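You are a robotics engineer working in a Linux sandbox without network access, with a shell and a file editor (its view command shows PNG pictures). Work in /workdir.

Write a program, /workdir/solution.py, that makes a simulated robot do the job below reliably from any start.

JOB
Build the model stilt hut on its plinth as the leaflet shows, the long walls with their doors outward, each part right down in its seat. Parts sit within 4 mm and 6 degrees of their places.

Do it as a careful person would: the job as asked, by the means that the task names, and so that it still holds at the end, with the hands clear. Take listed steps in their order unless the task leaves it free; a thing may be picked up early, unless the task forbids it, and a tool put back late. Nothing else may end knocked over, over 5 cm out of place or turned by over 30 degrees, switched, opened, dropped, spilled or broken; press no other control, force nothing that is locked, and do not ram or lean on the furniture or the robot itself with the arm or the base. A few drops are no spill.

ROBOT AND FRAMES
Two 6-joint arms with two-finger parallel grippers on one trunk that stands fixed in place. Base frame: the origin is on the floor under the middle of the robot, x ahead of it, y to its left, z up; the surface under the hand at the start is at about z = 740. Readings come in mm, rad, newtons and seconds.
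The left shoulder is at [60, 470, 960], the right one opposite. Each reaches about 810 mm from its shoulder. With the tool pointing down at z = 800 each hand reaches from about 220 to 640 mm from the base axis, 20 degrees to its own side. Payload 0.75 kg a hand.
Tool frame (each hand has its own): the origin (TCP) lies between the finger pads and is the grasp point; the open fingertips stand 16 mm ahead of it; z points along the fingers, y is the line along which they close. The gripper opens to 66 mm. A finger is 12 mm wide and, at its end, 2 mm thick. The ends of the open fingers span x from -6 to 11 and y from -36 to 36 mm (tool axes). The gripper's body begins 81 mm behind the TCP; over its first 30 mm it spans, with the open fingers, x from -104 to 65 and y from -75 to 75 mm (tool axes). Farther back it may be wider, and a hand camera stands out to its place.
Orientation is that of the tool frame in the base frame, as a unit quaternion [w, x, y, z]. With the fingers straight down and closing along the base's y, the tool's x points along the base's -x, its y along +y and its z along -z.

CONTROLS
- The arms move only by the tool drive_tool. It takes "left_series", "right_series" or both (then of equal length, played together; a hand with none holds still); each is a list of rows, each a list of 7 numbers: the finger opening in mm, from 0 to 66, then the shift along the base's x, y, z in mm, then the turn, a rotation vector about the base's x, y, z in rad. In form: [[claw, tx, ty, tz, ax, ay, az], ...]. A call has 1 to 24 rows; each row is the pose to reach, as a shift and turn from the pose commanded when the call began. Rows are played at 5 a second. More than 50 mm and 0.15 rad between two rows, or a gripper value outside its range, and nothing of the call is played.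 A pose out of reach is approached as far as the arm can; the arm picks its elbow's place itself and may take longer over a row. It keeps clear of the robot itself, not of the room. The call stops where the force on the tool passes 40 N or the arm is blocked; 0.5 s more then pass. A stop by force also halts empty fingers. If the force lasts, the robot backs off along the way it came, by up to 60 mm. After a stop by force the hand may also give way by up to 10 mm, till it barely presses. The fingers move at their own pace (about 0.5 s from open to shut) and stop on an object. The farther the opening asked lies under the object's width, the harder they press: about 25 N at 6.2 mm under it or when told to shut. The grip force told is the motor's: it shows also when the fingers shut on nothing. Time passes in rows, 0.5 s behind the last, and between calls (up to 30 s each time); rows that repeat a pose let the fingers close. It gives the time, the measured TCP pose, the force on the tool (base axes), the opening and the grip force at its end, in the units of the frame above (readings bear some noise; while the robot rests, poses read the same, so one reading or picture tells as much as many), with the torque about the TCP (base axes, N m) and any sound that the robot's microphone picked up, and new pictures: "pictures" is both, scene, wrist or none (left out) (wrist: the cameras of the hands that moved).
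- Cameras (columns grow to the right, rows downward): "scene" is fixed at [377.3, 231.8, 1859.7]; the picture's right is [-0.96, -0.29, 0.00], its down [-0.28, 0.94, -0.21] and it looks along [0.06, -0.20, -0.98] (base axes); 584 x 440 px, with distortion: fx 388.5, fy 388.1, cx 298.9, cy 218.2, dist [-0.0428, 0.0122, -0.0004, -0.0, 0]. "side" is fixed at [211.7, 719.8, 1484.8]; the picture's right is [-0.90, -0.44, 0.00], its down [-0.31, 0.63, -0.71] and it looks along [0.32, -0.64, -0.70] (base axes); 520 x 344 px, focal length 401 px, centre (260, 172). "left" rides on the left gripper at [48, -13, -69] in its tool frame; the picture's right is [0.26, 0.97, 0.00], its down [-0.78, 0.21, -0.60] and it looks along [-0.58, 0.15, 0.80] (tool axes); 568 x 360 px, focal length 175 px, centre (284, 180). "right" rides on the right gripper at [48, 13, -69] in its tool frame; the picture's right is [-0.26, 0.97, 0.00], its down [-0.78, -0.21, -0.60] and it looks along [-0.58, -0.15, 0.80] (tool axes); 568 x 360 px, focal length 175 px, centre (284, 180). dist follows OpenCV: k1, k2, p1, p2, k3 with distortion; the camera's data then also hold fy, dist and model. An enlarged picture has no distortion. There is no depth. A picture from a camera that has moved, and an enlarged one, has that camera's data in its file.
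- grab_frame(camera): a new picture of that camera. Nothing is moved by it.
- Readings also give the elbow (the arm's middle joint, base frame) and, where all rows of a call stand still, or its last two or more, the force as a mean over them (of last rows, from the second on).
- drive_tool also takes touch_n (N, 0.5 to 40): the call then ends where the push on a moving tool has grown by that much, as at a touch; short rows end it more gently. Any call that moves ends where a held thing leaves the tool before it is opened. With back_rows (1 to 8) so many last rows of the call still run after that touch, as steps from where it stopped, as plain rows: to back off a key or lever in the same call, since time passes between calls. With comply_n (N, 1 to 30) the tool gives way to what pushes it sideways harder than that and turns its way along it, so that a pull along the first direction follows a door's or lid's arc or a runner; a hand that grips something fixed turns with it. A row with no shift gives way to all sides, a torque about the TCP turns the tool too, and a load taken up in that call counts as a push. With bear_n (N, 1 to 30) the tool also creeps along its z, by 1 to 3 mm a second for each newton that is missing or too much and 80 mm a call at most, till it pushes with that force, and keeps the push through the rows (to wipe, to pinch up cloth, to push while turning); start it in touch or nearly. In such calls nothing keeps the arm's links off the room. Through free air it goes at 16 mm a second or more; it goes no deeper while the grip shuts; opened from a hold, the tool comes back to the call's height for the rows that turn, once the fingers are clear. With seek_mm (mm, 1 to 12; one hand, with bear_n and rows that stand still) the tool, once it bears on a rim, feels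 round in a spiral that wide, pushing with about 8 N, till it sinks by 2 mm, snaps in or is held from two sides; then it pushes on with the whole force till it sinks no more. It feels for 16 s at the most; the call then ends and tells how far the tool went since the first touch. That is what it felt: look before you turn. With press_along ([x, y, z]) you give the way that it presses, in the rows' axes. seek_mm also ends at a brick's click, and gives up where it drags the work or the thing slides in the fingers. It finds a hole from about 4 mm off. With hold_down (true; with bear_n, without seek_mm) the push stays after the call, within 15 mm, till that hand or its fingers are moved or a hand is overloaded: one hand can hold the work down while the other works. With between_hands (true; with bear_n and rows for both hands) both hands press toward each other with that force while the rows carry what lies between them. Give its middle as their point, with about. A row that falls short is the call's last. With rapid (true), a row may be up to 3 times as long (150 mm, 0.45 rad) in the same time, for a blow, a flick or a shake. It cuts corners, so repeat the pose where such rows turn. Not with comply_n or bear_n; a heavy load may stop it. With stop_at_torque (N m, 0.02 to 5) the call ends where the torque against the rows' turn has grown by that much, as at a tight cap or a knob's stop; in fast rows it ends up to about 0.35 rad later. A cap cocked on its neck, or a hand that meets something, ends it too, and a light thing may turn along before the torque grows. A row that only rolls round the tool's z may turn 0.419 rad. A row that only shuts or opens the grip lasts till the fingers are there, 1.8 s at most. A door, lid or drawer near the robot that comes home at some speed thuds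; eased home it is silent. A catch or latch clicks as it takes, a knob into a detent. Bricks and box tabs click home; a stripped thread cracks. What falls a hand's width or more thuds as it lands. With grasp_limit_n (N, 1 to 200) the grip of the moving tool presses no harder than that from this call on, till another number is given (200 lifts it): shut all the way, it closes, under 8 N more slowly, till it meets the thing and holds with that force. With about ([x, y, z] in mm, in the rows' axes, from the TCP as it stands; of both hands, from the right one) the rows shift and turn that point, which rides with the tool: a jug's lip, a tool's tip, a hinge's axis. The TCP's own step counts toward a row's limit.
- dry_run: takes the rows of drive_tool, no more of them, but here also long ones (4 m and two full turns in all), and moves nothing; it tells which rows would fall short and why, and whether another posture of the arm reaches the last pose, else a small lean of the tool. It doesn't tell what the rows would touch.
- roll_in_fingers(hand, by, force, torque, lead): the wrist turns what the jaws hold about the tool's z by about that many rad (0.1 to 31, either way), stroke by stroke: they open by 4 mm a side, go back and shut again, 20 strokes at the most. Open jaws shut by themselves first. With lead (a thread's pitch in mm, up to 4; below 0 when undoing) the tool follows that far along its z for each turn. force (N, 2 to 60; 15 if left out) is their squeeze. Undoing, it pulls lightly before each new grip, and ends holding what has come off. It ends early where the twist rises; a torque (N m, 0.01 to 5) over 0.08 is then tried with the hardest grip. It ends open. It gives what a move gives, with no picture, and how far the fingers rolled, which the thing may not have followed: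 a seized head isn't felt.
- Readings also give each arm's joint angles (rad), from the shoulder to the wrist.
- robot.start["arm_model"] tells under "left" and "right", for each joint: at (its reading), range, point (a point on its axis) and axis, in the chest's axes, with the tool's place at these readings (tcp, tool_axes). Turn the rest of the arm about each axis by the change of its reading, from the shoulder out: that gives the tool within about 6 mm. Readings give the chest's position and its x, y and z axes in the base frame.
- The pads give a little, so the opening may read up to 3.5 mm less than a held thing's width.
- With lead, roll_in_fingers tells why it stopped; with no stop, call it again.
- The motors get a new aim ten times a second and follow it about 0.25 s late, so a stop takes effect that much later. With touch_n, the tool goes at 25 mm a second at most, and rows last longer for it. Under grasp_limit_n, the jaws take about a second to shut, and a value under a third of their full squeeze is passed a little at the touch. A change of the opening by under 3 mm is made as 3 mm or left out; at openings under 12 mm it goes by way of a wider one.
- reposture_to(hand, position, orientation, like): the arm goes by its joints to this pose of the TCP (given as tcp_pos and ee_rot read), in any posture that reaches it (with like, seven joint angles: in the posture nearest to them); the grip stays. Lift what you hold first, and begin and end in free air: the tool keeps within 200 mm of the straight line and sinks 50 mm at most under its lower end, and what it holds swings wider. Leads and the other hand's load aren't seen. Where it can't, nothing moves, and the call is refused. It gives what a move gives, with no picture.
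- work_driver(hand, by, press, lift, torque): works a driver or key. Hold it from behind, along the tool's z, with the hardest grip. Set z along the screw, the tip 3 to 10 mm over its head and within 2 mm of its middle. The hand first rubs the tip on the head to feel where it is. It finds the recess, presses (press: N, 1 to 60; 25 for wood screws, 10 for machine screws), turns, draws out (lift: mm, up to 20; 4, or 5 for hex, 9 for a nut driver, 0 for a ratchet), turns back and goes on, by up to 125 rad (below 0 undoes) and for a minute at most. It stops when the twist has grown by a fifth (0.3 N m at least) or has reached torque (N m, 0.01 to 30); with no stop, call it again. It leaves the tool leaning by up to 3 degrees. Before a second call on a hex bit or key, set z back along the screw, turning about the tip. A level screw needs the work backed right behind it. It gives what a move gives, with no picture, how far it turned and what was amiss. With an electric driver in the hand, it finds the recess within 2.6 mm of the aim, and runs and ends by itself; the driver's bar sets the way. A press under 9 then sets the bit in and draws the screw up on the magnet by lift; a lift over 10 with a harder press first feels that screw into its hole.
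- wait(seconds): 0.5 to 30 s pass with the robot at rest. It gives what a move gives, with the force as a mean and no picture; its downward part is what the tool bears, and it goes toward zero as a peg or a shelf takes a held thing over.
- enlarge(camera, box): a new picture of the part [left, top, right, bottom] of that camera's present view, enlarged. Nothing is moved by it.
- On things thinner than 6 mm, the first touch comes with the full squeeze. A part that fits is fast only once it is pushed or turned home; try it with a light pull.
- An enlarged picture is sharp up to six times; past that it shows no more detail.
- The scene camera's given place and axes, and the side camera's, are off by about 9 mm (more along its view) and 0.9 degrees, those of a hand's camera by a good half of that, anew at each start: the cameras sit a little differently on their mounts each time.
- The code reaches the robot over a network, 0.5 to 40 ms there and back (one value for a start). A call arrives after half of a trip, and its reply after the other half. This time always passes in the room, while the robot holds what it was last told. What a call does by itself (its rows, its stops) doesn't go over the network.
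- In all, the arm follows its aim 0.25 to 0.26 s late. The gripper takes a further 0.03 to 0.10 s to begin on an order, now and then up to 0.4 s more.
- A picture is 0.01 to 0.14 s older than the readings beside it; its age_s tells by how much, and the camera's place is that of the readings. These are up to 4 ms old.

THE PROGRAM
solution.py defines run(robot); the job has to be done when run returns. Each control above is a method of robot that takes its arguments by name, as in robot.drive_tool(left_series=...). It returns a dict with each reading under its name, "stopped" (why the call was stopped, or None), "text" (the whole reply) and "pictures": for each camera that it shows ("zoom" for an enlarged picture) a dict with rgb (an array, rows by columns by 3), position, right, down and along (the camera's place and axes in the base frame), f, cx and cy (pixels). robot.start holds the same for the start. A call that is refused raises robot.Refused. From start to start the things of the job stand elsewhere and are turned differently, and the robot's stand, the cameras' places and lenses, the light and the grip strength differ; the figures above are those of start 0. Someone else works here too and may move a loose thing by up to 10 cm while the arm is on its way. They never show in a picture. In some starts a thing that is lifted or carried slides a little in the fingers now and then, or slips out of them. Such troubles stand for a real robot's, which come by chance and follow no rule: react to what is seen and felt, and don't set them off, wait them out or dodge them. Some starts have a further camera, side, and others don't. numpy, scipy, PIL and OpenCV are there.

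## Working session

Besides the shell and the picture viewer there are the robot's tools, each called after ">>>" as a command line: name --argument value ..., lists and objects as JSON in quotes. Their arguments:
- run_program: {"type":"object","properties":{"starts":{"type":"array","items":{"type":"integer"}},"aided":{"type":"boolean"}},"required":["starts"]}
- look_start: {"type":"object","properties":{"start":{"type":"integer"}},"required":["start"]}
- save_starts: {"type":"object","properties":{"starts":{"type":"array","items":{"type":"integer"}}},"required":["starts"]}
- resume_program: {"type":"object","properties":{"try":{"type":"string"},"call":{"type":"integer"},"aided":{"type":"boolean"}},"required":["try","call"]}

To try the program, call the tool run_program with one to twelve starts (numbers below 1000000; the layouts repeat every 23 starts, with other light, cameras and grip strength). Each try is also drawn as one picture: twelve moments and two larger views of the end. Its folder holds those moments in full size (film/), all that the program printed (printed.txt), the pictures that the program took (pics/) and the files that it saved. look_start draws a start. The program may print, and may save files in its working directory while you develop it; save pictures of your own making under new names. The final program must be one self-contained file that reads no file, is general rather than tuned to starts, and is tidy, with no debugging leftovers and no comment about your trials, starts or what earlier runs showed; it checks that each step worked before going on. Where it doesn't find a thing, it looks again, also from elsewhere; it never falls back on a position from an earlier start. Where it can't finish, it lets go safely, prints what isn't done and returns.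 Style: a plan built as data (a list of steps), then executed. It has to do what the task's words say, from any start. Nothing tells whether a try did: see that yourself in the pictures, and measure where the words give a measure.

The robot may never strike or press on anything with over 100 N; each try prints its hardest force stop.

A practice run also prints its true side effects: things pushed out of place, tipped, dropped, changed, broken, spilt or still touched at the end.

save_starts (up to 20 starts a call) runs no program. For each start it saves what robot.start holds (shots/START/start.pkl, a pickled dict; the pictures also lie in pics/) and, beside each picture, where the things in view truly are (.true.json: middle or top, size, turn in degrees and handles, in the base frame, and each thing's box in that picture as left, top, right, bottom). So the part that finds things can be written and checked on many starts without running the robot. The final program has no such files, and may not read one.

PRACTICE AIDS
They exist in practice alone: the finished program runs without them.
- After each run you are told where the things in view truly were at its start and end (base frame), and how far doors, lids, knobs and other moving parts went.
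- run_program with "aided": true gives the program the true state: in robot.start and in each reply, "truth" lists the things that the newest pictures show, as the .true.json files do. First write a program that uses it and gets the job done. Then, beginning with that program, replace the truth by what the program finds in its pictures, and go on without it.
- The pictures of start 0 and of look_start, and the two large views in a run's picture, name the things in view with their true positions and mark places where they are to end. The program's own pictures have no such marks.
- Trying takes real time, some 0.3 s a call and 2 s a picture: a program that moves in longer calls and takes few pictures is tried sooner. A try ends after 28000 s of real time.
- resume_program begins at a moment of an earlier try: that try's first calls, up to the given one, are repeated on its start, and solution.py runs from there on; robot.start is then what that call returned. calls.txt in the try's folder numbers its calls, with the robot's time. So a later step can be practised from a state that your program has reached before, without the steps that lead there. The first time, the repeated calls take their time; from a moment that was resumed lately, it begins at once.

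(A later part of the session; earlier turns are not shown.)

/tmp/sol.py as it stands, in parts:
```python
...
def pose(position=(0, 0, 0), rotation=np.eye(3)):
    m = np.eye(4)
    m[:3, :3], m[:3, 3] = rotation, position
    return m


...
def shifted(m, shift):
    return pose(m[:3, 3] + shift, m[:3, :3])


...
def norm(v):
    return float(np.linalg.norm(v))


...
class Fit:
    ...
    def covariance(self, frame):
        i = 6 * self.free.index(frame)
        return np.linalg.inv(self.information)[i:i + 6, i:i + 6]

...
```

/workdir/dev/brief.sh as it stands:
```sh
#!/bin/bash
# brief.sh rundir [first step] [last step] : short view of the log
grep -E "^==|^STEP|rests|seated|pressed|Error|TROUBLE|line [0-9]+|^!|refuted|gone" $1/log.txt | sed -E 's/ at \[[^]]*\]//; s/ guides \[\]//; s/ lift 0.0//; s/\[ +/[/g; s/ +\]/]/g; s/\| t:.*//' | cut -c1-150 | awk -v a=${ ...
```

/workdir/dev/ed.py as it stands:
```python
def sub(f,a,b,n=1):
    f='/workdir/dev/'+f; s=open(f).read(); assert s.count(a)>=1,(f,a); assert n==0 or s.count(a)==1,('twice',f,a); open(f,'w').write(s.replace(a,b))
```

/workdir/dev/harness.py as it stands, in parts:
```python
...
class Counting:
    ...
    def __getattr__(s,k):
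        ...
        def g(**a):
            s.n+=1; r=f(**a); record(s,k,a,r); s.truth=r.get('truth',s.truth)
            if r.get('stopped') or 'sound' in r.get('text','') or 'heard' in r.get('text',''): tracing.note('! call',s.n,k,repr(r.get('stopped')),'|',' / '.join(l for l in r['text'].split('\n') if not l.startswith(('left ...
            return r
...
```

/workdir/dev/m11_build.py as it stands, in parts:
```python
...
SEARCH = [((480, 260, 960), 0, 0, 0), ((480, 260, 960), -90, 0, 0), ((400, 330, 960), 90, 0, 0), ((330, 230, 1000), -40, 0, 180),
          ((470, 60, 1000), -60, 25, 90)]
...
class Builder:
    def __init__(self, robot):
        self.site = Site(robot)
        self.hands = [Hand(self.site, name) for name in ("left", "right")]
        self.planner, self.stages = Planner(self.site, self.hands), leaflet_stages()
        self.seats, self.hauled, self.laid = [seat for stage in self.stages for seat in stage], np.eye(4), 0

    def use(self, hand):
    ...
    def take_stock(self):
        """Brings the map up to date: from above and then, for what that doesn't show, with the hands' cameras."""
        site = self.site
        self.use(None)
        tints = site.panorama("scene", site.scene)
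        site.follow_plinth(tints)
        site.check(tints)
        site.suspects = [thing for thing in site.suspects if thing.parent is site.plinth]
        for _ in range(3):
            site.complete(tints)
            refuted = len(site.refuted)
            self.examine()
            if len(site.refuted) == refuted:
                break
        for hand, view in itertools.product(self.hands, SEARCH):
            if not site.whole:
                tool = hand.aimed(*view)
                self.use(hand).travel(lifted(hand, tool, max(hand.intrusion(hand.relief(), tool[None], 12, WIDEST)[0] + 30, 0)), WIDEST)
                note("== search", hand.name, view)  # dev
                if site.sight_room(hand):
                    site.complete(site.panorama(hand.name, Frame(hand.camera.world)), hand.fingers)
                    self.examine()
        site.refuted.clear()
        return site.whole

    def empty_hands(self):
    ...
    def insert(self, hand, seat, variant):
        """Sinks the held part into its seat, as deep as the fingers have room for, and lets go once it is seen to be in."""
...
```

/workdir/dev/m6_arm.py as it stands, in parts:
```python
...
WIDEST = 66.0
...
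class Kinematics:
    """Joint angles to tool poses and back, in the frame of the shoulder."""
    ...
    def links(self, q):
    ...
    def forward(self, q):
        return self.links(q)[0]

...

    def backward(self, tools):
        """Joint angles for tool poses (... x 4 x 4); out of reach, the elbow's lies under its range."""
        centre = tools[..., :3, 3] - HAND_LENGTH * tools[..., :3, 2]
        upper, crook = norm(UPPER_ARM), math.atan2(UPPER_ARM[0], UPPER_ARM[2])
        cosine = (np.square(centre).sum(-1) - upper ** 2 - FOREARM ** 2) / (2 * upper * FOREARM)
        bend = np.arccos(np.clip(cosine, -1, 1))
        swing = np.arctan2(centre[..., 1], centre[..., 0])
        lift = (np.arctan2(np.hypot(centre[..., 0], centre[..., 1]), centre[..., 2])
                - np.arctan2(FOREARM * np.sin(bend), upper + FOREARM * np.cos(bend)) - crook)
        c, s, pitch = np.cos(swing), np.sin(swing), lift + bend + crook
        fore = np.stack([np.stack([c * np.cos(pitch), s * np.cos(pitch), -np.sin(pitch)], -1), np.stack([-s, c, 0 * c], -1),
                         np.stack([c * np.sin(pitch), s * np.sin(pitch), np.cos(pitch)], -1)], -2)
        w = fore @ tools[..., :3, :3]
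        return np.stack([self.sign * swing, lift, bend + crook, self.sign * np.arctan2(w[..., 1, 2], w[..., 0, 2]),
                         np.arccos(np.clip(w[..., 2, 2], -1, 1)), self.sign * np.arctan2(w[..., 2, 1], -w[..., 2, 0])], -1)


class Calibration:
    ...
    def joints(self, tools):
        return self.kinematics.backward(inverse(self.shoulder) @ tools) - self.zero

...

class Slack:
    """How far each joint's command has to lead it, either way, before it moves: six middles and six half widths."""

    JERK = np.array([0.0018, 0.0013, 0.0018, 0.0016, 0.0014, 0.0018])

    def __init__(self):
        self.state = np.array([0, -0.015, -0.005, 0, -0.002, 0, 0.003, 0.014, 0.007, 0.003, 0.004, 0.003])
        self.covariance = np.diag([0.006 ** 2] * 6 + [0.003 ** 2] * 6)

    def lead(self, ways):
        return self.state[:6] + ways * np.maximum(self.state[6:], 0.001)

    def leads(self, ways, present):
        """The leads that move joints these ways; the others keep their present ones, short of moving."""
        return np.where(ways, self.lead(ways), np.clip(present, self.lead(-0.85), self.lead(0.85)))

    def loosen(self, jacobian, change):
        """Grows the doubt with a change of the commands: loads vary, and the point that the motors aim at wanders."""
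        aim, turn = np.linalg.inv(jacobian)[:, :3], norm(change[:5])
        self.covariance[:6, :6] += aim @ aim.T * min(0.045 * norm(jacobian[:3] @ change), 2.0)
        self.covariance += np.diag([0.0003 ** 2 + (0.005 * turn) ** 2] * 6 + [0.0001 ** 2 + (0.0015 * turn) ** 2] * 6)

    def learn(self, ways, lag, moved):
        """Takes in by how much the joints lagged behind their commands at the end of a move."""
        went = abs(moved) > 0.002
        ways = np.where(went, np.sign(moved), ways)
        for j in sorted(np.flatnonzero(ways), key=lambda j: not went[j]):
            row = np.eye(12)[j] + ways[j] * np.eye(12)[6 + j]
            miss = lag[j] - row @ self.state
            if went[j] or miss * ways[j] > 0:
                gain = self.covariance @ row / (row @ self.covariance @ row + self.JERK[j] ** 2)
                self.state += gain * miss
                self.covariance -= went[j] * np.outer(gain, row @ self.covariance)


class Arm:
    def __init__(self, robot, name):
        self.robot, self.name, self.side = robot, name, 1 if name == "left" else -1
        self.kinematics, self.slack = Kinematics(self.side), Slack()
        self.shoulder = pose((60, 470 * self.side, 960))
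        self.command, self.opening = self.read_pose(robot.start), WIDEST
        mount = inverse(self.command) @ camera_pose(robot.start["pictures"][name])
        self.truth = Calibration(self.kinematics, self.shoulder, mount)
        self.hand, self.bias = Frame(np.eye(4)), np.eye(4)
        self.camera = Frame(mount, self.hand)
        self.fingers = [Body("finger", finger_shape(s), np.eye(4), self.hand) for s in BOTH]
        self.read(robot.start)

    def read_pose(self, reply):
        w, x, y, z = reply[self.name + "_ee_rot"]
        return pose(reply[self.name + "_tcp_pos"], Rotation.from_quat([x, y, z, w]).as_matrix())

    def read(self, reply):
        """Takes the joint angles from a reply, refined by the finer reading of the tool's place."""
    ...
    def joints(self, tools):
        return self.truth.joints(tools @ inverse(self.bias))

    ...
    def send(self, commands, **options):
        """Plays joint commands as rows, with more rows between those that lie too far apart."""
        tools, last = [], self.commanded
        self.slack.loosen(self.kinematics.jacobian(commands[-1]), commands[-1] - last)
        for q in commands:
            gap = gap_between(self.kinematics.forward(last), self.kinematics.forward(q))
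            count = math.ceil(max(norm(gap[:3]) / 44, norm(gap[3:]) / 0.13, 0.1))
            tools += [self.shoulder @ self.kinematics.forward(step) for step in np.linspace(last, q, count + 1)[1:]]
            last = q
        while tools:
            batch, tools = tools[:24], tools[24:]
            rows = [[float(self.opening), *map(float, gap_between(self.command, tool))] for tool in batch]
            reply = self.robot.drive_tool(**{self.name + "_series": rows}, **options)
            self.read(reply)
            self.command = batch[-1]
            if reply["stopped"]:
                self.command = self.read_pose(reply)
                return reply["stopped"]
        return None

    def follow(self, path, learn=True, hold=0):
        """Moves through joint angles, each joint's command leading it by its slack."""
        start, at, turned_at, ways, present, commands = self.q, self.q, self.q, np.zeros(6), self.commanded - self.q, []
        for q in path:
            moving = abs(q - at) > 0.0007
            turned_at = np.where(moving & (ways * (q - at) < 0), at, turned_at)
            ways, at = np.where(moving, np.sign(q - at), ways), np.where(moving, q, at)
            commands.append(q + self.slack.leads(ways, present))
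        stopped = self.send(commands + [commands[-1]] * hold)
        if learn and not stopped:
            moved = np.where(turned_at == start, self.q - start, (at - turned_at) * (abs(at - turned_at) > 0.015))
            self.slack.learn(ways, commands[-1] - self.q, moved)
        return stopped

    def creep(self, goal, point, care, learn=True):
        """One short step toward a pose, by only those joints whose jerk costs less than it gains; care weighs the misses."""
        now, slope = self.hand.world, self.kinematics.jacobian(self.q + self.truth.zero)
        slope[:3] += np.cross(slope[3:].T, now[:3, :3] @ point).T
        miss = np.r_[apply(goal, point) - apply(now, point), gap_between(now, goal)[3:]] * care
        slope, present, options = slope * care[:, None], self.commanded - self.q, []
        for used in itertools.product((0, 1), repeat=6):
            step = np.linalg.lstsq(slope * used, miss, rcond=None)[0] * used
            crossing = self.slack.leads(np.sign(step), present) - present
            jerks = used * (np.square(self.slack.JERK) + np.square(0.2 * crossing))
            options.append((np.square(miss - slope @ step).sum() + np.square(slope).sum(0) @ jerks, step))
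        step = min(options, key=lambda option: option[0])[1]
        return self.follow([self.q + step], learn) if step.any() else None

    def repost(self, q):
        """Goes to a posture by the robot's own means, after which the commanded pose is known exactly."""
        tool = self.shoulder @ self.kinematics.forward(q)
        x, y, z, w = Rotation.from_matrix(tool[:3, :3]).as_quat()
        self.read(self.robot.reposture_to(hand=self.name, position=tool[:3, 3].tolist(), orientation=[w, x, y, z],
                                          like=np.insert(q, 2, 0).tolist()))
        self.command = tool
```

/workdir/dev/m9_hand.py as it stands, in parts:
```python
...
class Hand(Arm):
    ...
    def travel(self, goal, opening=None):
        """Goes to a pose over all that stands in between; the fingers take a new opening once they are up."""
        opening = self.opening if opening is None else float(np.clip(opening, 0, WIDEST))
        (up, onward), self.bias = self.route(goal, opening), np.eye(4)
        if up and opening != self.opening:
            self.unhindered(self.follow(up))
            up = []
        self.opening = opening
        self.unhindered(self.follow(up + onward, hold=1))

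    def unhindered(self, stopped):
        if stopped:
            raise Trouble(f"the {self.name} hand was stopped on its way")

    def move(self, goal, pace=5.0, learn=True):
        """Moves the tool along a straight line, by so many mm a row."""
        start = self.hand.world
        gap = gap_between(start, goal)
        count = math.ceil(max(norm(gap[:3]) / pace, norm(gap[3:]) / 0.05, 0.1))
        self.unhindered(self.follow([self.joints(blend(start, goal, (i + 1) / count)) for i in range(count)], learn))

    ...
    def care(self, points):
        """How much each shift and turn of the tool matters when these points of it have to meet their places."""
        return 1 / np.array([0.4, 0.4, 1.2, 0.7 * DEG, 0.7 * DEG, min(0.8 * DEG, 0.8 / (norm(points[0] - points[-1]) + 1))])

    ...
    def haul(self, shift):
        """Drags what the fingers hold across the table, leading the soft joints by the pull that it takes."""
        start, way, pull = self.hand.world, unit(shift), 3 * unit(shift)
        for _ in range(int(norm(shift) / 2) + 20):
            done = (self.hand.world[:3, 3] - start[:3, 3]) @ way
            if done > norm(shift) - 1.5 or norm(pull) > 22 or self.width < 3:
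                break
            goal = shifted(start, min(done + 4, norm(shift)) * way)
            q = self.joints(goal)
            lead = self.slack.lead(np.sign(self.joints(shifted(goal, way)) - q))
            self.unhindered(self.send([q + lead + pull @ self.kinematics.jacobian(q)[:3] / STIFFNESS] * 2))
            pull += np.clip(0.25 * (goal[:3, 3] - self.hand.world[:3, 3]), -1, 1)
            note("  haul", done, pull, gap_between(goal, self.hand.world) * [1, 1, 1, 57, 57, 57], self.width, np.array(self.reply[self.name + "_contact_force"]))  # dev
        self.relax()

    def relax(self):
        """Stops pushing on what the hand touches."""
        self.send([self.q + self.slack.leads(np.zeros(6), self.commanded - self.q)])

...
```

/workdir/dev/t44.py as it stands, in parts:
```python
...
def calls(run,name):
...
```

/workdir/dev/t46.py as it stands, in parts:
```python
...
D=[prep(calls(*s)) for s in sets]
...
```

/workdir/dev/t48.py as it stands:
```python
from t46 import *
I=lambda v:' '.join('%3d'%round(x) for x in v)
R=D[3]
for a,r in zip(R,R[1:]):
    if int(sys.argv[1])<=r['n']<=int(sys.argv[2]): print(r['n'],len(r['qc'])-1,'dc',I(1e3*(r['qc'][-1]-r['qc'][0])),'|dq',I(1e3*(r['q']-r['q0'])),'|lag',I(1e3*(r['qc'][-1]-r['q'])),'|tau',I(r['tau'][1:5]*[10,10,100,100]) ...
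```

```bash
cd /workdir && python3 - <<'E'
import sys; sys.path.insert(0,'dev')
from ed import sub
s=open('dev/m6_arm.py').read()
a,b=s.index('class Slack:'),s.index('class Arm:')
s=s[:a]+'''class Slack:
    """How far each joint's command has to lead it, either way, before it moves.

    Sag and friction grow with a joint's load; the rest is learnt on the way, as six middles and six half widths."""

    SAG, FRICTION = np.array([0, -23.5, -20, -70, -50, 0]) / 1e6, np.array([0, 13.5, 11, 0, 0, 0]) / 1e6
    JERK = np.array([0.0018, 0.0013, 0.0018, 0.0016, 0.0014, 0.0018])

    def __init__(self, kinematics):
        self.kinematics = kinematics
        self.state = np.r_[np.zeros(6), 0.0025, 0.002, 0.001, 0.002, 0.0025, 0.002]
        self.covariance = np.diag([0.006 ** 2] * 6 + [0.0015 ** 2] * 6)

    def band(self, q):
        loads = self.kinematics.loads(q)
        return self.state[:6] + self.SAG * loads, np.maximum(self.state[6:] + self.FRICTION * abs(loads), 0.001)

    def leads(self, q, ways, present):
        """The leads that move joints these ways; the others keep their present ones, short of moving."""
        middle, half = self.band(q)
        return np.where(ways, middle + ways * half, np.clip(present, middle - 0.85 * half, middle + 0.85 * half))

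    def loosen(self, q, change):
        """Grows the doubt with a change of the commands, as the pose that the motors aim at wanders."""
        jacobian = self.kinematics.jacobian(q)
        aim, turn = np.linalg.inv(jacobian), norm(change[:5])
        wander = np.repeat([min(0.045 * norm(jacobian[:3] @ change), 2.0), 1e-4 * min(norm(jacobian[3:] @ change), 0.3)], 3)
        self.covariance[:6, :6] += aim * wander @ aim.T
        self.covariance += np.diag([0.0008 ** 2 + (0.002 * turn) ** 2] * 6 + [0.00002 ** 2 + (0.0002 * turn) ** 2] * 6)

    def lose_track(self):
        self.covariance[:6, :6] += 0.02 ** 2 * np.eye(6)

    def learn(self, q, ways, lag, moved):
        """Takes in by how much the joints lagged behind their commands at the end of a move."""
        went = abs(moved) > 0.002
        ways = np.where(went, np.sign(moved), ways)
        for j in sorted(np.flatnonzero(ways), key=lambda j: not went[j]):
            row, miss = np.eye(12)[j] + ways[j] * np.eye(12)[6 + j], (lag - self.leads(q, ways, lag))[j]
            if went[j] or miss * ways[j] > 0:
                gain = self.covariance @ row / (row @ self.covariance @ row + self.JERK[j] ** 2)
                self.state += gain * miss
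                self.covariance -= went[j] * np.outer(gain, row @ self.covariance)


'''+s[b:]
open('dev/m6_arm.py','w').write(s)
sub('m6_arm.py','''    def backward(self, tools):''','''    def loads(self, q):
        """The moment of the arm's weight about each joint, as the hand's weight times so many millimetres."""
        tool, axes, pivots = self.links(q)
        levers = 0.6 * (pivots[3] - pivots) + (pivots[3] + tool[:3, 3]) / 2 - pivots
        levers[:2] += 0.5 * pivots[2]
        return axes[:, 1] * levers[:, 0] - axes[:, 0] * levers[:, 1]

    def backward(self, tools):''')
sub('m6_arm.py','''        self.kinematics, self.slack = Kinematics(self.side), Slack()
        self.shoulder = pose((60, 470 * self.side, 960))
''','''        self.kinematics = Kinematics(self.side)
        self.slack, self.shoulder = Slack(self.kinematics), pose((60, 470 * self.side, 960))
''')
sub('m6_arm.py','self.slack.loosen(self.kinematics.jacobian(commands[-1]), commands[-1] - last)','self.slack.loosen(commands[-1], commands[-1] - last)')
sub('m6_arm.py','''                self.command = self.read_pose(reply)
''','''                self.command = self.read_pose(reply)
                self.slack.lose_track()
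''')
sub('m6_arm.py','commands.append(q + self.slack.leads(ways, present))','commands.append(q + self.slack.leads(q, ways, present))')
sub('m6_arm.py','self.slack.learn(ways, commands[-1] - self.q, moved)','self.slack.learn(self.q, ways, commands[-1] - self.q, moved)')
sub('m6_arm.py','''present, options = slope * care[:, None], self.commanded - self.q, []''','''present, options = slope * care[:, None], self.commanded - self.q, []''')
sub('m6_arm.py','crossing = self.slack.leads(np.sign(step), present) - present','crossing = self.slack.leads(self.q, np.sign(step), present) - present')
sub('m9_hand.py','lead = self.slack.lead(np.sign(self.joints(shifted(goal, way)) - q))','lead = self.slack.leads(q, np.sign(self.joints(shifted(goal, way)) - q), 0.0)')
sub('m9_hand.py','self.slack.leads(np.zeros(6), self.commanded - self.q)','self.slack.leads(self.q, np.zeros(6), self.commanded - self.q)')
E
python3 - <<'E'
import sys; sys.path.insert(0,'/workdir/dev')
from t46 import *
for k,side in ((2,1),(3,-1)):
    r=D[k][100]; print(1e3*r['L'],Kinematics(side).loads(r['q']))
E
cat runs/044_start47/calls.txt | awk '{print $4}' | sort | uniq -c; sed -n 1,3p runs/044_start46/calls.txt; python3 dev/t48.py 0 0; python3 - <<'E'
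import sys; sys.path.insert(0,'/workdir/dev')
from t46 import *
I=lambda v:' '.join('%3d'%round(x) for x in v)
R=D[1]
for a,r in zip(R,R[1:]):
    if 572<=r['n']<=640: print(r['n'],len(r['qc'])-1,'dc',I(1e3*(r['qc'][-1]-r['qc'][0])),'|dq',I(1e3*(r['q']-r['q0'])),'|lag',I(1e3*(r['qc'][-1]-r['q'])),'|tau',I(r['tau'][1:5]*[10,10,100,100]),'w',r['J'][:3]@(r['qc'][-1]-r['q']-SAG*r['L']-GIVE*r['tau']))
E
```

```text
[   0.  1086.8  500.5   -0.2   50.6    0. ] [  -0.  1086.8  500.5   -0.2   50.6    0. ]
[   0.  1065.5  484.5   -2.5   38.     0. ] [   0.  1065.5  484.4   -2.5   38.    -0. ]
    845 drive_tool
    177 enlarge
    162 grab_frame
      2 reposture_to
1 1.6 s reposture_to
2 3.1 s reposture_to
3 3.1 s grab_frame
572 2 dc   0   0   0   0   0   0 |dq  -1   3  -2  10   2  -7 |lag  -1  -3 -11   1   3   3 |tau  24  -8   4  48 w [ 0.2 -1.3 -3.1]
573 4 dc   0 -73  17 -47  14  61 |dq   0 -39   8 -43  10  56 |lag  -1 -37  -2  -3   6   8 |tau -33   5  -8  32 w [-1.  -1.7 -2.9]
574 24 dc -321 345 -1057 -519 212 903 |dq -18 -228 -61 -255 100 379 |lag -304 536 -998 -267 118 532 |tau   1  -4  -5  30 w [293.   58.5  -6.6]
576 1 dc   0  -4 -11  -5   2  13 |dq   0  -1  -1   2   1   2 |lag   0  -4 -10  -7   1  10 |tau  -4 -13  -5  -2 w [ -2.3  -3.2 -14.3]
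577 19 dc 759 -1125 452 -1117 792 1843 |dq 768 -1116 403 -1135 808 1844 |lag  -8 -13  39  12 -15   9 |tau -11   6 -12  24 w [ -1.   -3.3 -13.6]
588 24 dc -1369 1130 -743 209 -776  10 |dq -1371 1117 -716 190 -766  34 |lag  -7   0  12  30 -25 -15 |tau  23  -4   9 -30 w [ -2.4  -0.4 -12.4]
589 5 dc -178 146 -94  27 -100   1 |dq -176 139 -78  25 -112   3 |lag  -9   7  -4  32 -14 -16 |tau  16  -6   9 -30 w [ -2.1  -1.5 -15. ]
592 24 dc 1415 -1160 806 -188 788 -41 |dq 1406 -1140 764 -165 790 -64 |lag   0 -14  38  10 -16   7 |tau -13  10  -8  35 w [ -2.6  -3.1 -13.2]
593 4 dc 123 -100  67 -15  68  -3 |dq 121 -100  70 -15  68 -11 |lag   2 -14  35   9 -16  14 |tau -10   9  -9  34 w [ -2.6  -2.9 -11.6]
609 21 dc -1556 886 -289 -299 -557 -795 |dq -1550 851 -241 -281 -561 -803 |lag  -4  21 -12  -9 -12  23 |tau  13 -12  -9 -24 w [ -1.6  -2.5 -13.7]
612 21 dc 1563 -881 290 290 555 829 |dq 1563 -840 231 263 567 841 |lag  -4 -19  46  18 -24  11 |tau -12   7   8  31 w [ -2.6  -4.1 -14.4]
637 17 dc -1114 861 -557   6 -325 376 |dq -1099 851 -538   3 -315 386 |lag -19  -9  27  21 -34   1 |tau  15 -11  -9 -34 w [ -2.7  -6.1 -13. ]
```

```bash
cd /workdir && python3 - <<'E'
import sys; sys.path.insert(0,'dev')
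from ed import sub
sub('m6_arm.py','''    def lose_track(self):
        self.covariance[:6, :6] += 0.02 ** 2 * np.eye(6)

''','')
sub('m6_arm.py','''                self.command = self.read_pose(reply)
                self.slack.lose_track()
''','''                self.command, self.astray = self.shoulder @ self.kinematics.forward(self.q + self.slack.band(self.q)[0]), True
''')
sub('m6_arm.py','self.command, self.opening = self.read_pose(robot.start), WIDEST','self.command, self.opening, self.astray = self.read_pose(robot.start), WIDEST, True')
sub('m6_arm.py','''        tool = self.shoulder @ self.kinematics.forward(q)
        x, y, z, w''','''        tool, self.astray = self.shoulder @ self.kinematics.forward(q), False
        x, y, z, w''')
sub('m9_hand.py','''        self.unhindered(self.follow(up + onward, hold=1))
''','''        self.unhindered(self.follow(up + onward, hold=1))
        if self.astray:
            self.repost(self.commanded)
''')
E
grep -n "^TROUBLE\|^== \(ready\|RELAY\)" runs/044_start46/log.txt | head -0; awk '/^STEP 8/{p=1} /^STEP 9/{p=0} p' runs/044_start46/log.txt | grep -v "alone\|each\|#" | cut -c1-170 | sed -n 14,75p
```

```text
  lower -0.42 [ 0.17  0.52 -0.34] [ 0.91 -0.12 -0.14] [-4.3  4.2  2.8] None
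  gripped 12.6 13.9 [-0.01  0.27  0.42  0.01  0.01  0.  ]
  look stilt [ 0.98 58.32] vote 0.0 all [  0.95 574.64] bias [ 0.14  0.14 -0.29 -0.01  0.15  0.11] sd [0.52 0.24 0.59 0.59 0.91 0.63]
  in hand [-3.63  2.2   0.99  1.92  3.33 -0.  ]
  hover 1.64 -1.32
  hover 1.06 -0.85
  look stilt [ 0.97 45.48] vote 0.0 all [  0.92 572.64] bias [ 0.27  0.22 -0.43  0.02  0.16  0.14] sd [0.42 0.18 0.43 0.36 0.71 0.63]
  in hand [-3.62  2.19  1.07  1.76  3.1  -0.01]
  hover 2.26 1.29
  hover 0.6 0.82
  lower 3.22 [ 1.74 -0.46  5.19] [-0.61 -0.8  -0.02] [ 13.8 -11.5  -3.1] None
  lower 0.22 [ 2.45 -1.24  3.51] [-1.06 -1.12  0.09] [ 12.9 -11.4  -1.6] None
  lower -1.28 [ 2.69 -1.52  3.49] [-1.26 -1.2   0.14] [ 12.6 -11.3   1.4] None
  lower -2.78 [ 2.7  -1.55  3.53] [-1.59 -1.47 -0.28] [ 11.3 -10.3   1.6] None
  lower -4.28 [ 2.68 -1.5   3.7 ] [-1.6  -1.54 -0.3 ] [ 7.9 -5.6  6.5] None
  peck [0. 0.] [-2.86  1.15 18.5 ] 18.37
  hover 0.37 1.96
  hover 1.24 1.51
  hover 0.99 1.8
  lower 4.57 [ 2.69 -2.46  9.29] [-1.98 -1.93 -0.37] [11.9 -9.5 -2.2] None
  lower 6.12 [-0.61  0.81  7.74] [-1.28 -1.03  0.25] [ 3.2 -2.6 -3.4] None
  lower 3.12 [ 2.08 -1.92  6.59] [-2.15 -1.91  0.  ] [10.9 -9.1 -1.7] None
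  lower 0.12 [ 2.57 -2.61  3.76] [-2.47 -2.41 -0.38] [10.8 -9.8 -3. ] None
  lower -1.38 [ 2.47 -2.54  3.4 ] [-2.52 -2.47 -0.39] [ 9.3 -7.8 -2.1] None
  lower -2.88 [ 3.12 -3.14  3.4 ] [-2.7  -2.82 -0.35] [10.2 -9.5  3.1] None
  lower -4.38 [ 2.61 -2.49  3.45] [-2.45 -2.62 -0.26] [-9.3  8.6  5.4] None
  peck [0. 0.] [-2.92  2.15 18.24] 18.0
  hover 0.85 0.65
  hover 1.94 1.52
  hover 0.89 2.36
  lower 4.76 [ 1.76 -2.55  7.55] [-2.21 -2.07 -0.29] [10.1 -9.3 -1.6] None
  lower 1.76 [ 2.23 -2.3   5.82] [-2.25 -2.39 -0.39] [ 9.4 -8.3 -1.5] None
  lower -0.0 [ 2.82 -2.06  3.35] [-2.48 -2.77 -0.44] [ 9.3 -8.6  1.6] None
  lower -1.5 [ 2.87 -2.16  3.47] [-2.69 -2.85 -0.38] [ 12.6 -10.6   0.3] None
  lower -3.0 [ 3.48 -2.89  3.39] [-3.18 -3.34 -0.42] [ 9.7 -7.3  4.1] None
  lower -4.5 [ 2.83 -1.69  3.65] [-1.05 -0.68 -0.05] [-10.9  10.1   6.6] None
  peck [0. 0.] [-3.03  1.33 18.45] 18.39
  hover 1.96 -2.23
  hover 1.62 -2.49
  hover 0.83 1.9
  lower 4.69 [ 1.11 -0.48  5.08] [-0.95 -0.47 -0.06] [ 15.7 -13.2  -4.7] None
  lower 1.69 [ 1.76 -1.13  4.77] [-1.19 -0.7  -0.07] [ 13.2 -11.   -2.4] None
  lower -0.0 [ 2.67 -1.53  3.98] [-1.4  -1.08 -0.1 ] [ 12.3 -10.8  -2.3] None
  lower -1.5 [ 2.97 -1.86  3.65] [-1.81 -1.41 -0.  ] [ 14.  -11.2  -0.1] None
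  lower -3.0 [ 2.99 -1.96  3.63] [-2.12 -1.65 -0.  ] [11.7 -9.9  1.8] None
  lower -4.5 [ 3.23 -2.07  3.72] [-2.06 -1.8  -0.45] [ 6.  -4.8  6.5] None
  peck [0. 0.] [-3.48  1.65 18.52] 18.35
  hover 1.04 -0.04
  hover 0.45 0.22
  lower 2.97 [ 0.9  -0.75  3.67] [-1.98 -1.41 -0.19] [ 12.6 -10.3  -2.3] None
  lower -0.0 [ 1.05 -1.12  2.63] [-2.21 -1.62 -0.27] [ 12.4 -11.2  -3.3] None
  lower -1.5 [ 1.55 -1.41  2.43] [-2.57 -1.98 -0.37] [11.1 -9.2  0. ] None
  lower -3.0 [ 1.97 -1.52  2.46] [-2.78 -2.31 -0.4 ] [ 9.9 -8.7  3.4] None
  lower -4.5 [ 2.56 -2.38  2.51] [-2.97 -2.53 -0.45] [0.7 0.2 7.3] None
  peck [0. 0.] [-2.85  2.05 17.31] 17.03
  hover 0.72 1.01
  hover 0.24 1.52
  hover 1.17 2.12
  lower 4.12 [-1.22  1.29  3.39] [-1.96 -1.47 -0.51] [ 3.5 -3.  -4.2] None
  lower 0.24 [-0.4   0.32  3.08] [-2.54 -2.05 -0.61] [ 12.8 -11.8  -2.3] None
  lower -1.26 [-1.05  0.72  4.18] [-0.7   0.11 -0.35] [-12.2  10.6   0.9] None
  lower 1.16 [ 0.37 -1.56  5.12] [-1.22 -0.22 -0.38] [ 3.4 -4.1  0.9] None
```

```bash
cd /workdir && cat > dev/t48.py <<'E'
from t45 import *
I=lambda v:' '.join('%3d'%round(x) for x in v)
R=calls(sys.argv[1],sys.argv[2]); first=True
for a,r in zip(R,R[1:]):
    if int(sys.argv[3])<=r['n']<=int(sys.argv[4]):
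        if first: print('q',r['q'].round(2).tolist()); first=False
        print(r['n'],len(r['qc'])-1,'dc',I(1e3*(r['qc'][-1]-r['qc'][0])[[0,1,2,4]]),'|dq',I(1e3*(r['q']-r['q0'])[[0,1,2,4]]),'|lag',I(1e3*(r['qc'][-1]-r['q'])[[0,1,2,4]]),'|tau',I(r['tau'][[1,2,4]]*[10,10,100]),'| est',I(1e3*r['slack'][[1,7,2,8,4,10]]),'dX',I(10*r['J'][:3]@(r['q']-r['q0'])))
E
python3 dev/t48.py 044_start46 left 294 332
```

```text
q [0.5, 0.47, 1.85, 0.45, 0.94, -1.85]
294 4 dc   0 -59 -10  57 |dq   0 -39   0  43 |lag  -1 -27 -13  10 |tau -33 -15  22 | est -14   7  -2   5   1   4 dX -25  16 159
295 23 dc 257 471 -908 -25 |dq 250 459 -933  -3 |lag   5 -15  12 -11 |tau  18  13 -22 | est -14   7  -2   5   1   4 dX 802 -1922 442
298 5 dc -33 -49  64  40 |dq -24 -22  73  28 |lag  -4 -42   3   0 |tau -38   5  24 | est -22   7   9   5  -7   5 dX -86 253 -131
299 1 dc   0  -7   0 -27 |dq  -1  -8   4 -15 |lag  -2 -42  -1 -11 |tau -30  -5  -3 | est -29  13  -1   5  -5   5 dX  23 -18  44
300 1 dc   0   2   0  -7 |dq   0  -1   0  -2 |lag  -2 -39  -1 -16 |tau -19  -9 -27 | est -29  13  -4   4  -5   6 dX   4  -2   5
303 1 dc   1   0  17 -22 |dq   0  -1  12 -32 |lag  -1 -38   3  -6 |tau -25  11 -21 | est -30  13  -2   4  -7   7 dX  18 -20 -18
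304 1 dc   0   0  -3  18 |dq   0  -1   0  11 |lag  -1 -38   0   1 |tau -27   3  18 | est -30  13  -3   4  -3   6 dX -17  14  -4
305 1 dc   2   0  14 -30 |dq  -1  -1  10 -21 |lag   1 -36   5  -8 |tau -24   9 -19 | est -30  13  -2   4  -4   6 dX  19   0 -11
306 1 dc   0   0  15 -20 |dq   0  -1  11 -19 |lag   1 -35   9  -9 |tau -15  13 -25 | est -30  13  -2   4  -4   6 dX   5  -4 -17
307 1 dc   0   0   9 -12 |dq   0  -1   3  -5 |lag   2 -34  14 -15 |tau   1  22 -25 | est -30  13  -2   4  -4   6 dX   2  -1   0
308 1 dc   0   0   9 -12 |dq  -1  -6  14 -16 |lag   3 -27   8 -11 |tau   3  21 -25 | est -30  13  -2   4  -4   6 dX  -1   3   0
309 1 dc   0  22  -7  16 |dq   0  -1   2  -2 |lag   3  -4  -1   7 |tau  32  29 -10 | est -30  13  -2   4  -4   6 dX  -1   1   2
310 1 dc   0 -43  -7   0 |dq   0  -8   3   7 |lag   3 -38 -11  -1 |tau -36  -1  21 | est -30  13  -2   4  -4   6 dX -11   4  36
311 1 dc   0   0   5  11 |dq   0  -4   6   3 |lag   3 -34 -12   8 |tau -33   5  22 | est -30  13  -2   4  -4   6 dX -11  11   6
312 1 dc   0   2  -1   2 |dq   1   0   1   5 |lag   2 -32 -13   4 |tau -27  -4  22 | est -21  13 -16   4   2   6 dX -13   4  -4
313 1 dc   0   0   0 -14 |dq   0   0  -1   1 |lag   2 -32 -12 -11 |tau -13  -8 -23 | est -21  13 -15   4   0   6 dX   2   0   3
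314 1 dc   0   0  18 -21 |dq   0  -1   2 -22 |lag   2 -31   4 -10 |tau -18  10 -19 | est -23  13 -12   4  -3   6 dX  29 -23  15
315 1 dc   0   0 -12  31 |dq   0   0   0  20 |lag   2 -31  -8   1 |tau -20  -5  23 | est -23  13 -12   4  -3   6 dX -28  26 -14
316 1 dc   0   0  20 -41 |dq   0   0  11 -32 |lag   2 -31   1  -9 |tau -15  11 -19 | est -23  13 -12   4  -3   6 dX  22 -19 -13
317 1 dc   0   0  13 -19 |dq   0   0  14 -24 |lag   2 -30   0  -4 |tau -21   8 -18 | est -23  13 -12   4  -3   6 dX   2  -3 -29
318 1 dc   0   0   5   0 |dq   0  -1   3  -4 |lag   2 -29   2   0 |tau -16   8  16 | est -23  13 -12   4  -3   6 dX  -1   1  -4
319 1 dc   0   0  11 -22 |dq   1  -2   5 -10 |lag   1 -28   7 -11 |tau  12  25 -27 | est -23  13 -12   4  -3   6 dX   4  -4  -1
320 1 dc   0  29 -15  26 |dq   0   1  -4   8 |lag   1   0  -4   6 |tau  34   1  31 | est -23  13 -12   4  -3   6 dX  -4   4   1
321 1 dc   0 -39 -13   3 |dq  -1   0  -2  10 |lag   1 -39 -15  -2 |tau -34 -14  21 | est -23  13 -12   4  -3   6 dX  -7  13  -1
322 1 dc   0   6 -16  37 |dq   0   0 -16  33 |lag   1 -33 -15   1 |tau -24 -17  18 | est -23  13 -12   4  -3   6 dX -20   2  31
323 1 dc   1   0   1  -1 |dq   0   0  -3   5 |lag   3 -33 -12  -5 |tau -24 -16  16 | est -22  13 -11   5  -5   6 dX  13  16   8
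324 1 dc  -1   0   0   0 |dq   0   0  -2   4 |lag   2 -32  -9  -9 |tau -18 -17  23 | est -23  13  -7   5  -9   6 dX  -7  -9   9
325 1 dc   0   0  23 -30 |dq   0   0   7 -26 |lag   1 -32   7 -12 |tau -14  11 -21 | est -24  13  -4   5 -12   6 dX  16 -25  -4
326 1 dc   0   0  13 -19 |dq   0   0   8 -13 |lag   1 -32  12 -18 |tau -13  10 -22 | est -24  13  -4   5 -12   6 dX   3   4 -18
327 1 dc   0   0   8 -11 |dq  -1  -1  13 -19 |lag   2 -31   7 -10 |tau   4  19 -28 | est -24  13  -4   5 -12   6 dX   4   5 -25
328 1 dc   0   0   6   0 |dq  -1  -3   6  -7 |lag   2 -28   8  -4 |tau  -4  20 -15 | est -24  13  -4   5 -12   6 dX   0   1   1
329 1 dc   0   0  14 -27 |dq   0  -5  14 -21 |lag   2 -23   7 -10 |tau  18  26 -31 | est -24  13  -4   5 -12   6 dX   3  -2  -2
330 1 dc   0  66 -120 134 |dq  -2  42 -100 118 |lag   4   1 -12   6 |tau  42   4  19 | est -24  13  -4   5 -12   6 dX   3  -5  12
331 1 dc  -2 -41   1  -6 |dq   0   2  -5   2 |lag   3 -42  -6  -3 |tau -23  -2 -22 | est -24  13  -4   5 -12   6 dX   6  -4   3
332 1 dc   0   0   0  19 |dq   0  -1   0   9 |lag   2 -41  -6   7 |tau -34  -3  20 | est -24  13  -4   5 -12   6 dX -17   5  -2
```

```bash
cd /workdir && python3 - <<'E'
import sys; sys.path.insert(0,'dev')
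from ed import sub
sub('m6_arm.py','np.square(0.2 * crossing)','np.square(0.08 * crossing)')
sub('m11_build.py','''        for hand, view in itertools.product(self.hands, SEARCH):
''','''        for hand, view in itertools.product(self.hands, SEARCH) if self.vain_searches < 3 else ():
''')
sub('m11_build.py','''        site.refuted.clear()
        return site.whole
''','''        site.refuted.clear()
        self.vain_searches = 0 if site.whole else self.vain_searches + 1
''')
sub('m11_build.py','''        self.seats, self.hauled, self.laid = [seat for stage in self.stages for seat in stage], np.eye(4), 0
''','''        self.seats, self.hauled = [seat for stage in self.stages for seat in stage], np.eye(4)
        self.laid = self.vain_searches = 0
''')
sub('harness.py','''            s.n+=1; r=f(**a)''','''            if time.time()-tracing.T0>3000: raise RuntimeError('dev time cap')
            s.n+=1; r=f(**a)''')
E
grep -n "take_stock" dev/m11_build.py
```

```text
73:    def take_stock(self):
109:        self.take_stock()
112:        self.take_stock()
139:        self.take_stock()
266:            self.take_stock()
```

>>> run_program --starts '[69,48]'

```text
start 69: the program ran to its end; ended at 955 s after 833 calls; force stops 0; side effects: hut deck1 on the floor; hut beam1 is still touched; hut beam2 is still touched; picture: runs/045_start69/film.png
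truly, at the start (base frame, mm): hut plinth middle [528.0, 5.0, 755.0], turned -97.0 degrees; dark stilt middle [375.0, 269.0, 782.0], turned -91.0 degrees; dark stilt middle [375.0, 223.0, 782.0], turned -91.0 degrees; dark stilt middle [374.0, 177.0, 782.0], turned -91.0 degrees; dark stilt middle [373.0, 131.0, 782.0], turned -91.0 degrees; dark beam middle [488.0, 177.0, 754.0], turned -97.0 degrees; deck board middle [517.0, 262.0, 747.0], turned -4.0 degrees; long wall middle [375.0, -175.0, 768.0], turned 78.0 degrees; white end wall middle [498.0, -164.0, 764.0], turned -135.0 degrees; roof half middle [602.0, -194.0, 762.0], turned -87.0 degrees; white railing middle [689.0, -417.0, 756.0], turned 160.0 degrees; dark beam middle [360.0, -13.0, 754.0], turned 170.0 degrees; deck board middle [592.0, 412.0, 747.0], turned 15.0 degrees; long wall middle [428.0, -211.0, 768.0], turned -101.0 degrees; white end wall middle [607.0, -291.0, 764.0], turned 130.0 degrees; roof half middle [708.0, -296.0, 762.0], turned 72.0 degrees
truly, at the end (base frame, mm): hut plinth middle [501.0, 36.0, 755.0], turned -99.0 degrees; dark stilt middle [577.0, 71.0, 785.0], turned -7.0 degrees; dark stilt middle [564.0, -12.0, 784.0], turned -26.0 degrees; dark stilt middle [494.0, 84.0, 784.0], turned 4.0 degrees; dark stilt middle [481.0, 2.0, 784.0], turned -177.0 degrees; dark beam middle [99.0, 232.0, 848.0], turned -94.0 degrees; deck board middle [640.0, 987.0, 7.0], turned 46.0 degrees; long wall middle [451.0, -420.0, 768.0], turned 145.0 degrees; white end wall middle [498.0, -164.0, 764.0], turned -135.0 degrees; roof half middle [602.0, -194.0, 762.0], turned -87.0 degrees; white railing middle [689.0, -417.0, 756.0], turned 160.0 degrees; dark beam middle [110.0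, 302.0, 847.0], turned -111.0 degrees; deck board middle [82.0, 274.0, 864.0], turned -105.0 degrees; long wall middle [428.0, -211.0, 768.0], turned -101.0 degrees; white end wall middle [607.0, -291.0, 764.0], turned 130.0 degrees; roof half middle [708.0, -296.0, 762.0], turned 72.0 degrees
seat part 8 (deck): the front deck board isn't right in its seat
seat part 8 (deck): the plinth isn't where it was
seat part 8 (deck): no part can be brought to the place of the front deck board
seat part 8 (deck): no part can be brought to the place of the front deck board
seat part 8 (deck): no part can be brought to the place of the front deck board
seat part 8 (deck): no part can be brought to the place of the front deck board
seat part 8 (deck): no part can be brought to the place of the front deck board
seat part 8 (deck): no part can be brought to the place of the front deck board
seat part 8 (deck): no part can be brought to the place of the front deck board
gave up seat part 8 (deck)

start 48: the program ran to its end; ended at 1413 s after 1315 calls; force stops 0; side effects: none; picture: runs/045_start48/film.png
truly, at the start (base frame, mm): hut plinth middle [572.0, 59.0, 755.0], turned -90.0 degrees; dark stilt middle [389.0, 329.0, 782.0], turned -88.0 degrees; dark stilt middle [391.0, 283.0, 782.0], turned -88.0 degrees; dark stilt middle [392.0, 237.0, 782.0], turned -88.0 degrees; dark stilt middle [394.0, 191.0, 782.0], turned -88.0 degrees; dark beam middle [559.0, 208.0, 754.0], turned -85.0 degrees; deck board middle [771.0, 350.0, 747.0], turned 0.0 degrees; long wall middle [412.0, -161.0, 768.0], turned -110.0 degrees; white end wall middle [554.0, -108.0, 764.0], turned -13.0 degrees; roof half middle [466.0, -381.0, 762.0], turned 6.0 degrees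; white railing middle [509.0, -253.0, 756.0], turned -125.0 degrees; dark beam middle [484.0, 310.0, 754.0], turned 43.0 degrees; deck board middle [552.0, 489.0, 747.0], turned 125.0 degrees; long wall middle [514.0, -170.0, 768.0], turned -5.0 degrees; white end wall middle [644.0, -187.0, 764.0], turned 30.0 degrees; roof half middle [730.0, -301.0, 762.0], turned 0.0 degrees
truly, at the end (base frame, mm): hut plinth middle [533.0, 55.0, 755.0], turned -85.0 degrees; dark stilt middle [514.0, 101.0, 784.0], turned 5.0 degrees; dark stilt middle [522.0, 17.0, 784.0], turned 175.0 degrees; dark stilt middle [598.0, 109.0, 784.0], turned 171.0 degrees; dark stilt middle [606.0, 25.0, 784.0], turned -161.0 degrees; dark beam middle [565.0, 21.0, 826.0], turned -85.0 degrees; deck board middle [532.0, 60.0, 833.0], turned -85.0 degrees; long wall middle [587.0, 65.0, 862.0], turned 95.0 degrees; white end wall middle [564.0, 20.0, 858.0], turned -85.0 degrees; roof half middle [558.0, 90.0, 906.0], turned 95.0 degrees; white railing middle [568.0, -16.0, 850.0], turned -86.0 degrees; dark beam middle [557.0, 104.0, 826.0], turned -85.0 degrees; deck board middle [589.0, 65.0, 833.0], turned -85.0 degrees; long wall middle [534.0, 60.0, 862.0], turned -85.0 degrees; white end wall middle [558.0, 104.0, 858.0], turned 95.0 degrees; roof half middle [564.0, 33.0, 906.0], turned 95.0 degrees
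```

```bash
cd /workdir; ls runs | tail -8; bash dev/brief.sh runs/045_start69 3 | cut -c1-900 | tail -80
```

```text
040_start9
041_start9
042_start9
043_start9
044_start46
044_start47
045_start48
045_start69

3 c46
4 c56 |== HAUL left cost 6.95 tilt 12.0 [-24.6 -42.7 24.1] [-27. 32.17 0.] [531.48 17.36 740.] -95.01
5 c93 |== ready stairs 9.06 1.9 inf |== RELAY stairs left cost 1.9 tilt 23.0 t 130.4 | rests 0.77
6 c128 |== back left stilt left cost 1.5 tilt 32.0 t 175.5 | rests 0.25 seen [[-0.8, 0.1, 0.3]] | seated 0.93 [-0.25 -0.17 0.28 -0.29 -0.25 0.01]
7 c174 |== back right stilt left cost 2.22 tilt 40.0 t 228.0 | rests -0.41 seen [[-1.2, 0.3, -0.1]] | seated 0.92 [-0.34 -0.19 -0.12 -0.28 -0.45 0.03]
8 c220 |== front left stilt left cost 0.81 tilt 12.0 t 268.3 | rests 0.04 seen [[-1.9, 1.8, 0.0]] | seated 0.94 [-0.06 -0.07 -0.15 -0.02 0.05 -0.]
9 c269 |== front right stilt left cost 1.16 tilt 23.0 t 311.0 | rests -0.28 seen [[0.7, -1.1, -0.5]] | seated 0.93 [0.01 -0.26 0.01 0.3 0.24 0.]
10 c315 |== left beam left cost 1.84 tilt 12.0 t 349.6 | rests 0.3 seen [[1.0, 1.6, -0.1], [1.1, 1.6, 0.8]] | seated 0.99 [-0.16 0.14 0.27 0.17 0.11 -0.04]
11 c359 |== right beam left cost 4.97 tilt 32.0 t 395.1 | rests 0.08 seen [[-0.9, -2.4, -0.1], [-1.9, -2.4, 0.2]] | seated 0.96 [0.18 -0.11 0.12 0.05 -0.1 0.11]
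12 c406 |== back deck board left cost 5.64 tilt 40.0 t 436.4 | rests 0.95 seen [[0.5, 0.5, 0.2], [0.5, 0.4, 0.9]] lift 0.33 | seated 0.82 [0.12 0.61 0.22 -0.1 -0.1 0.02]
13 c448 |== front deck board left cost 3.89 tilt 23.0 t 477.3 | rests 8.11 seen [[0.1, 0.1, 8.1], [0.0, -0.2, 8.5]] lift 8.53 | seated 0.79 [-0.75 2.03 23.44 0.98 -0.39 -1.5] | seated 0.27 [0. 0. 0. 0. 0. 0.] | seated 0.07 [0. 0. 0. 0. 0. 0.] | seated 0.39 [0. 0. 0. 0. 0. 0.] |TROUBLE the front deck board isn't right in its seat |== examine deck [505.08 45.46 825.79] | refuted |== search left ((480, 260, 960), 0, 0, 0) |== search left ((480, 260, 960), -90, 0, 0) |== examine deck [451.28 219.04 740.] |== RELAY wall right cost 3.66 tilt 0.0 t 569.7 |TROUBLE the plinth isn't where it was | gone deck [462.34 215.33 734.45] -0.96 |== examine wall [466.27 -408.4 740.] |== search left ((480, 260, 960), 0, 0, 0) |== search left ((480, 260, 960), -90, 0, 0) |== examine deck [459.37 265.35 755.19] | refuted |== search left ((400, 330, 960), 90, 0, 0) |== search left ((330, 230, 1000), -40, 0, 180
```

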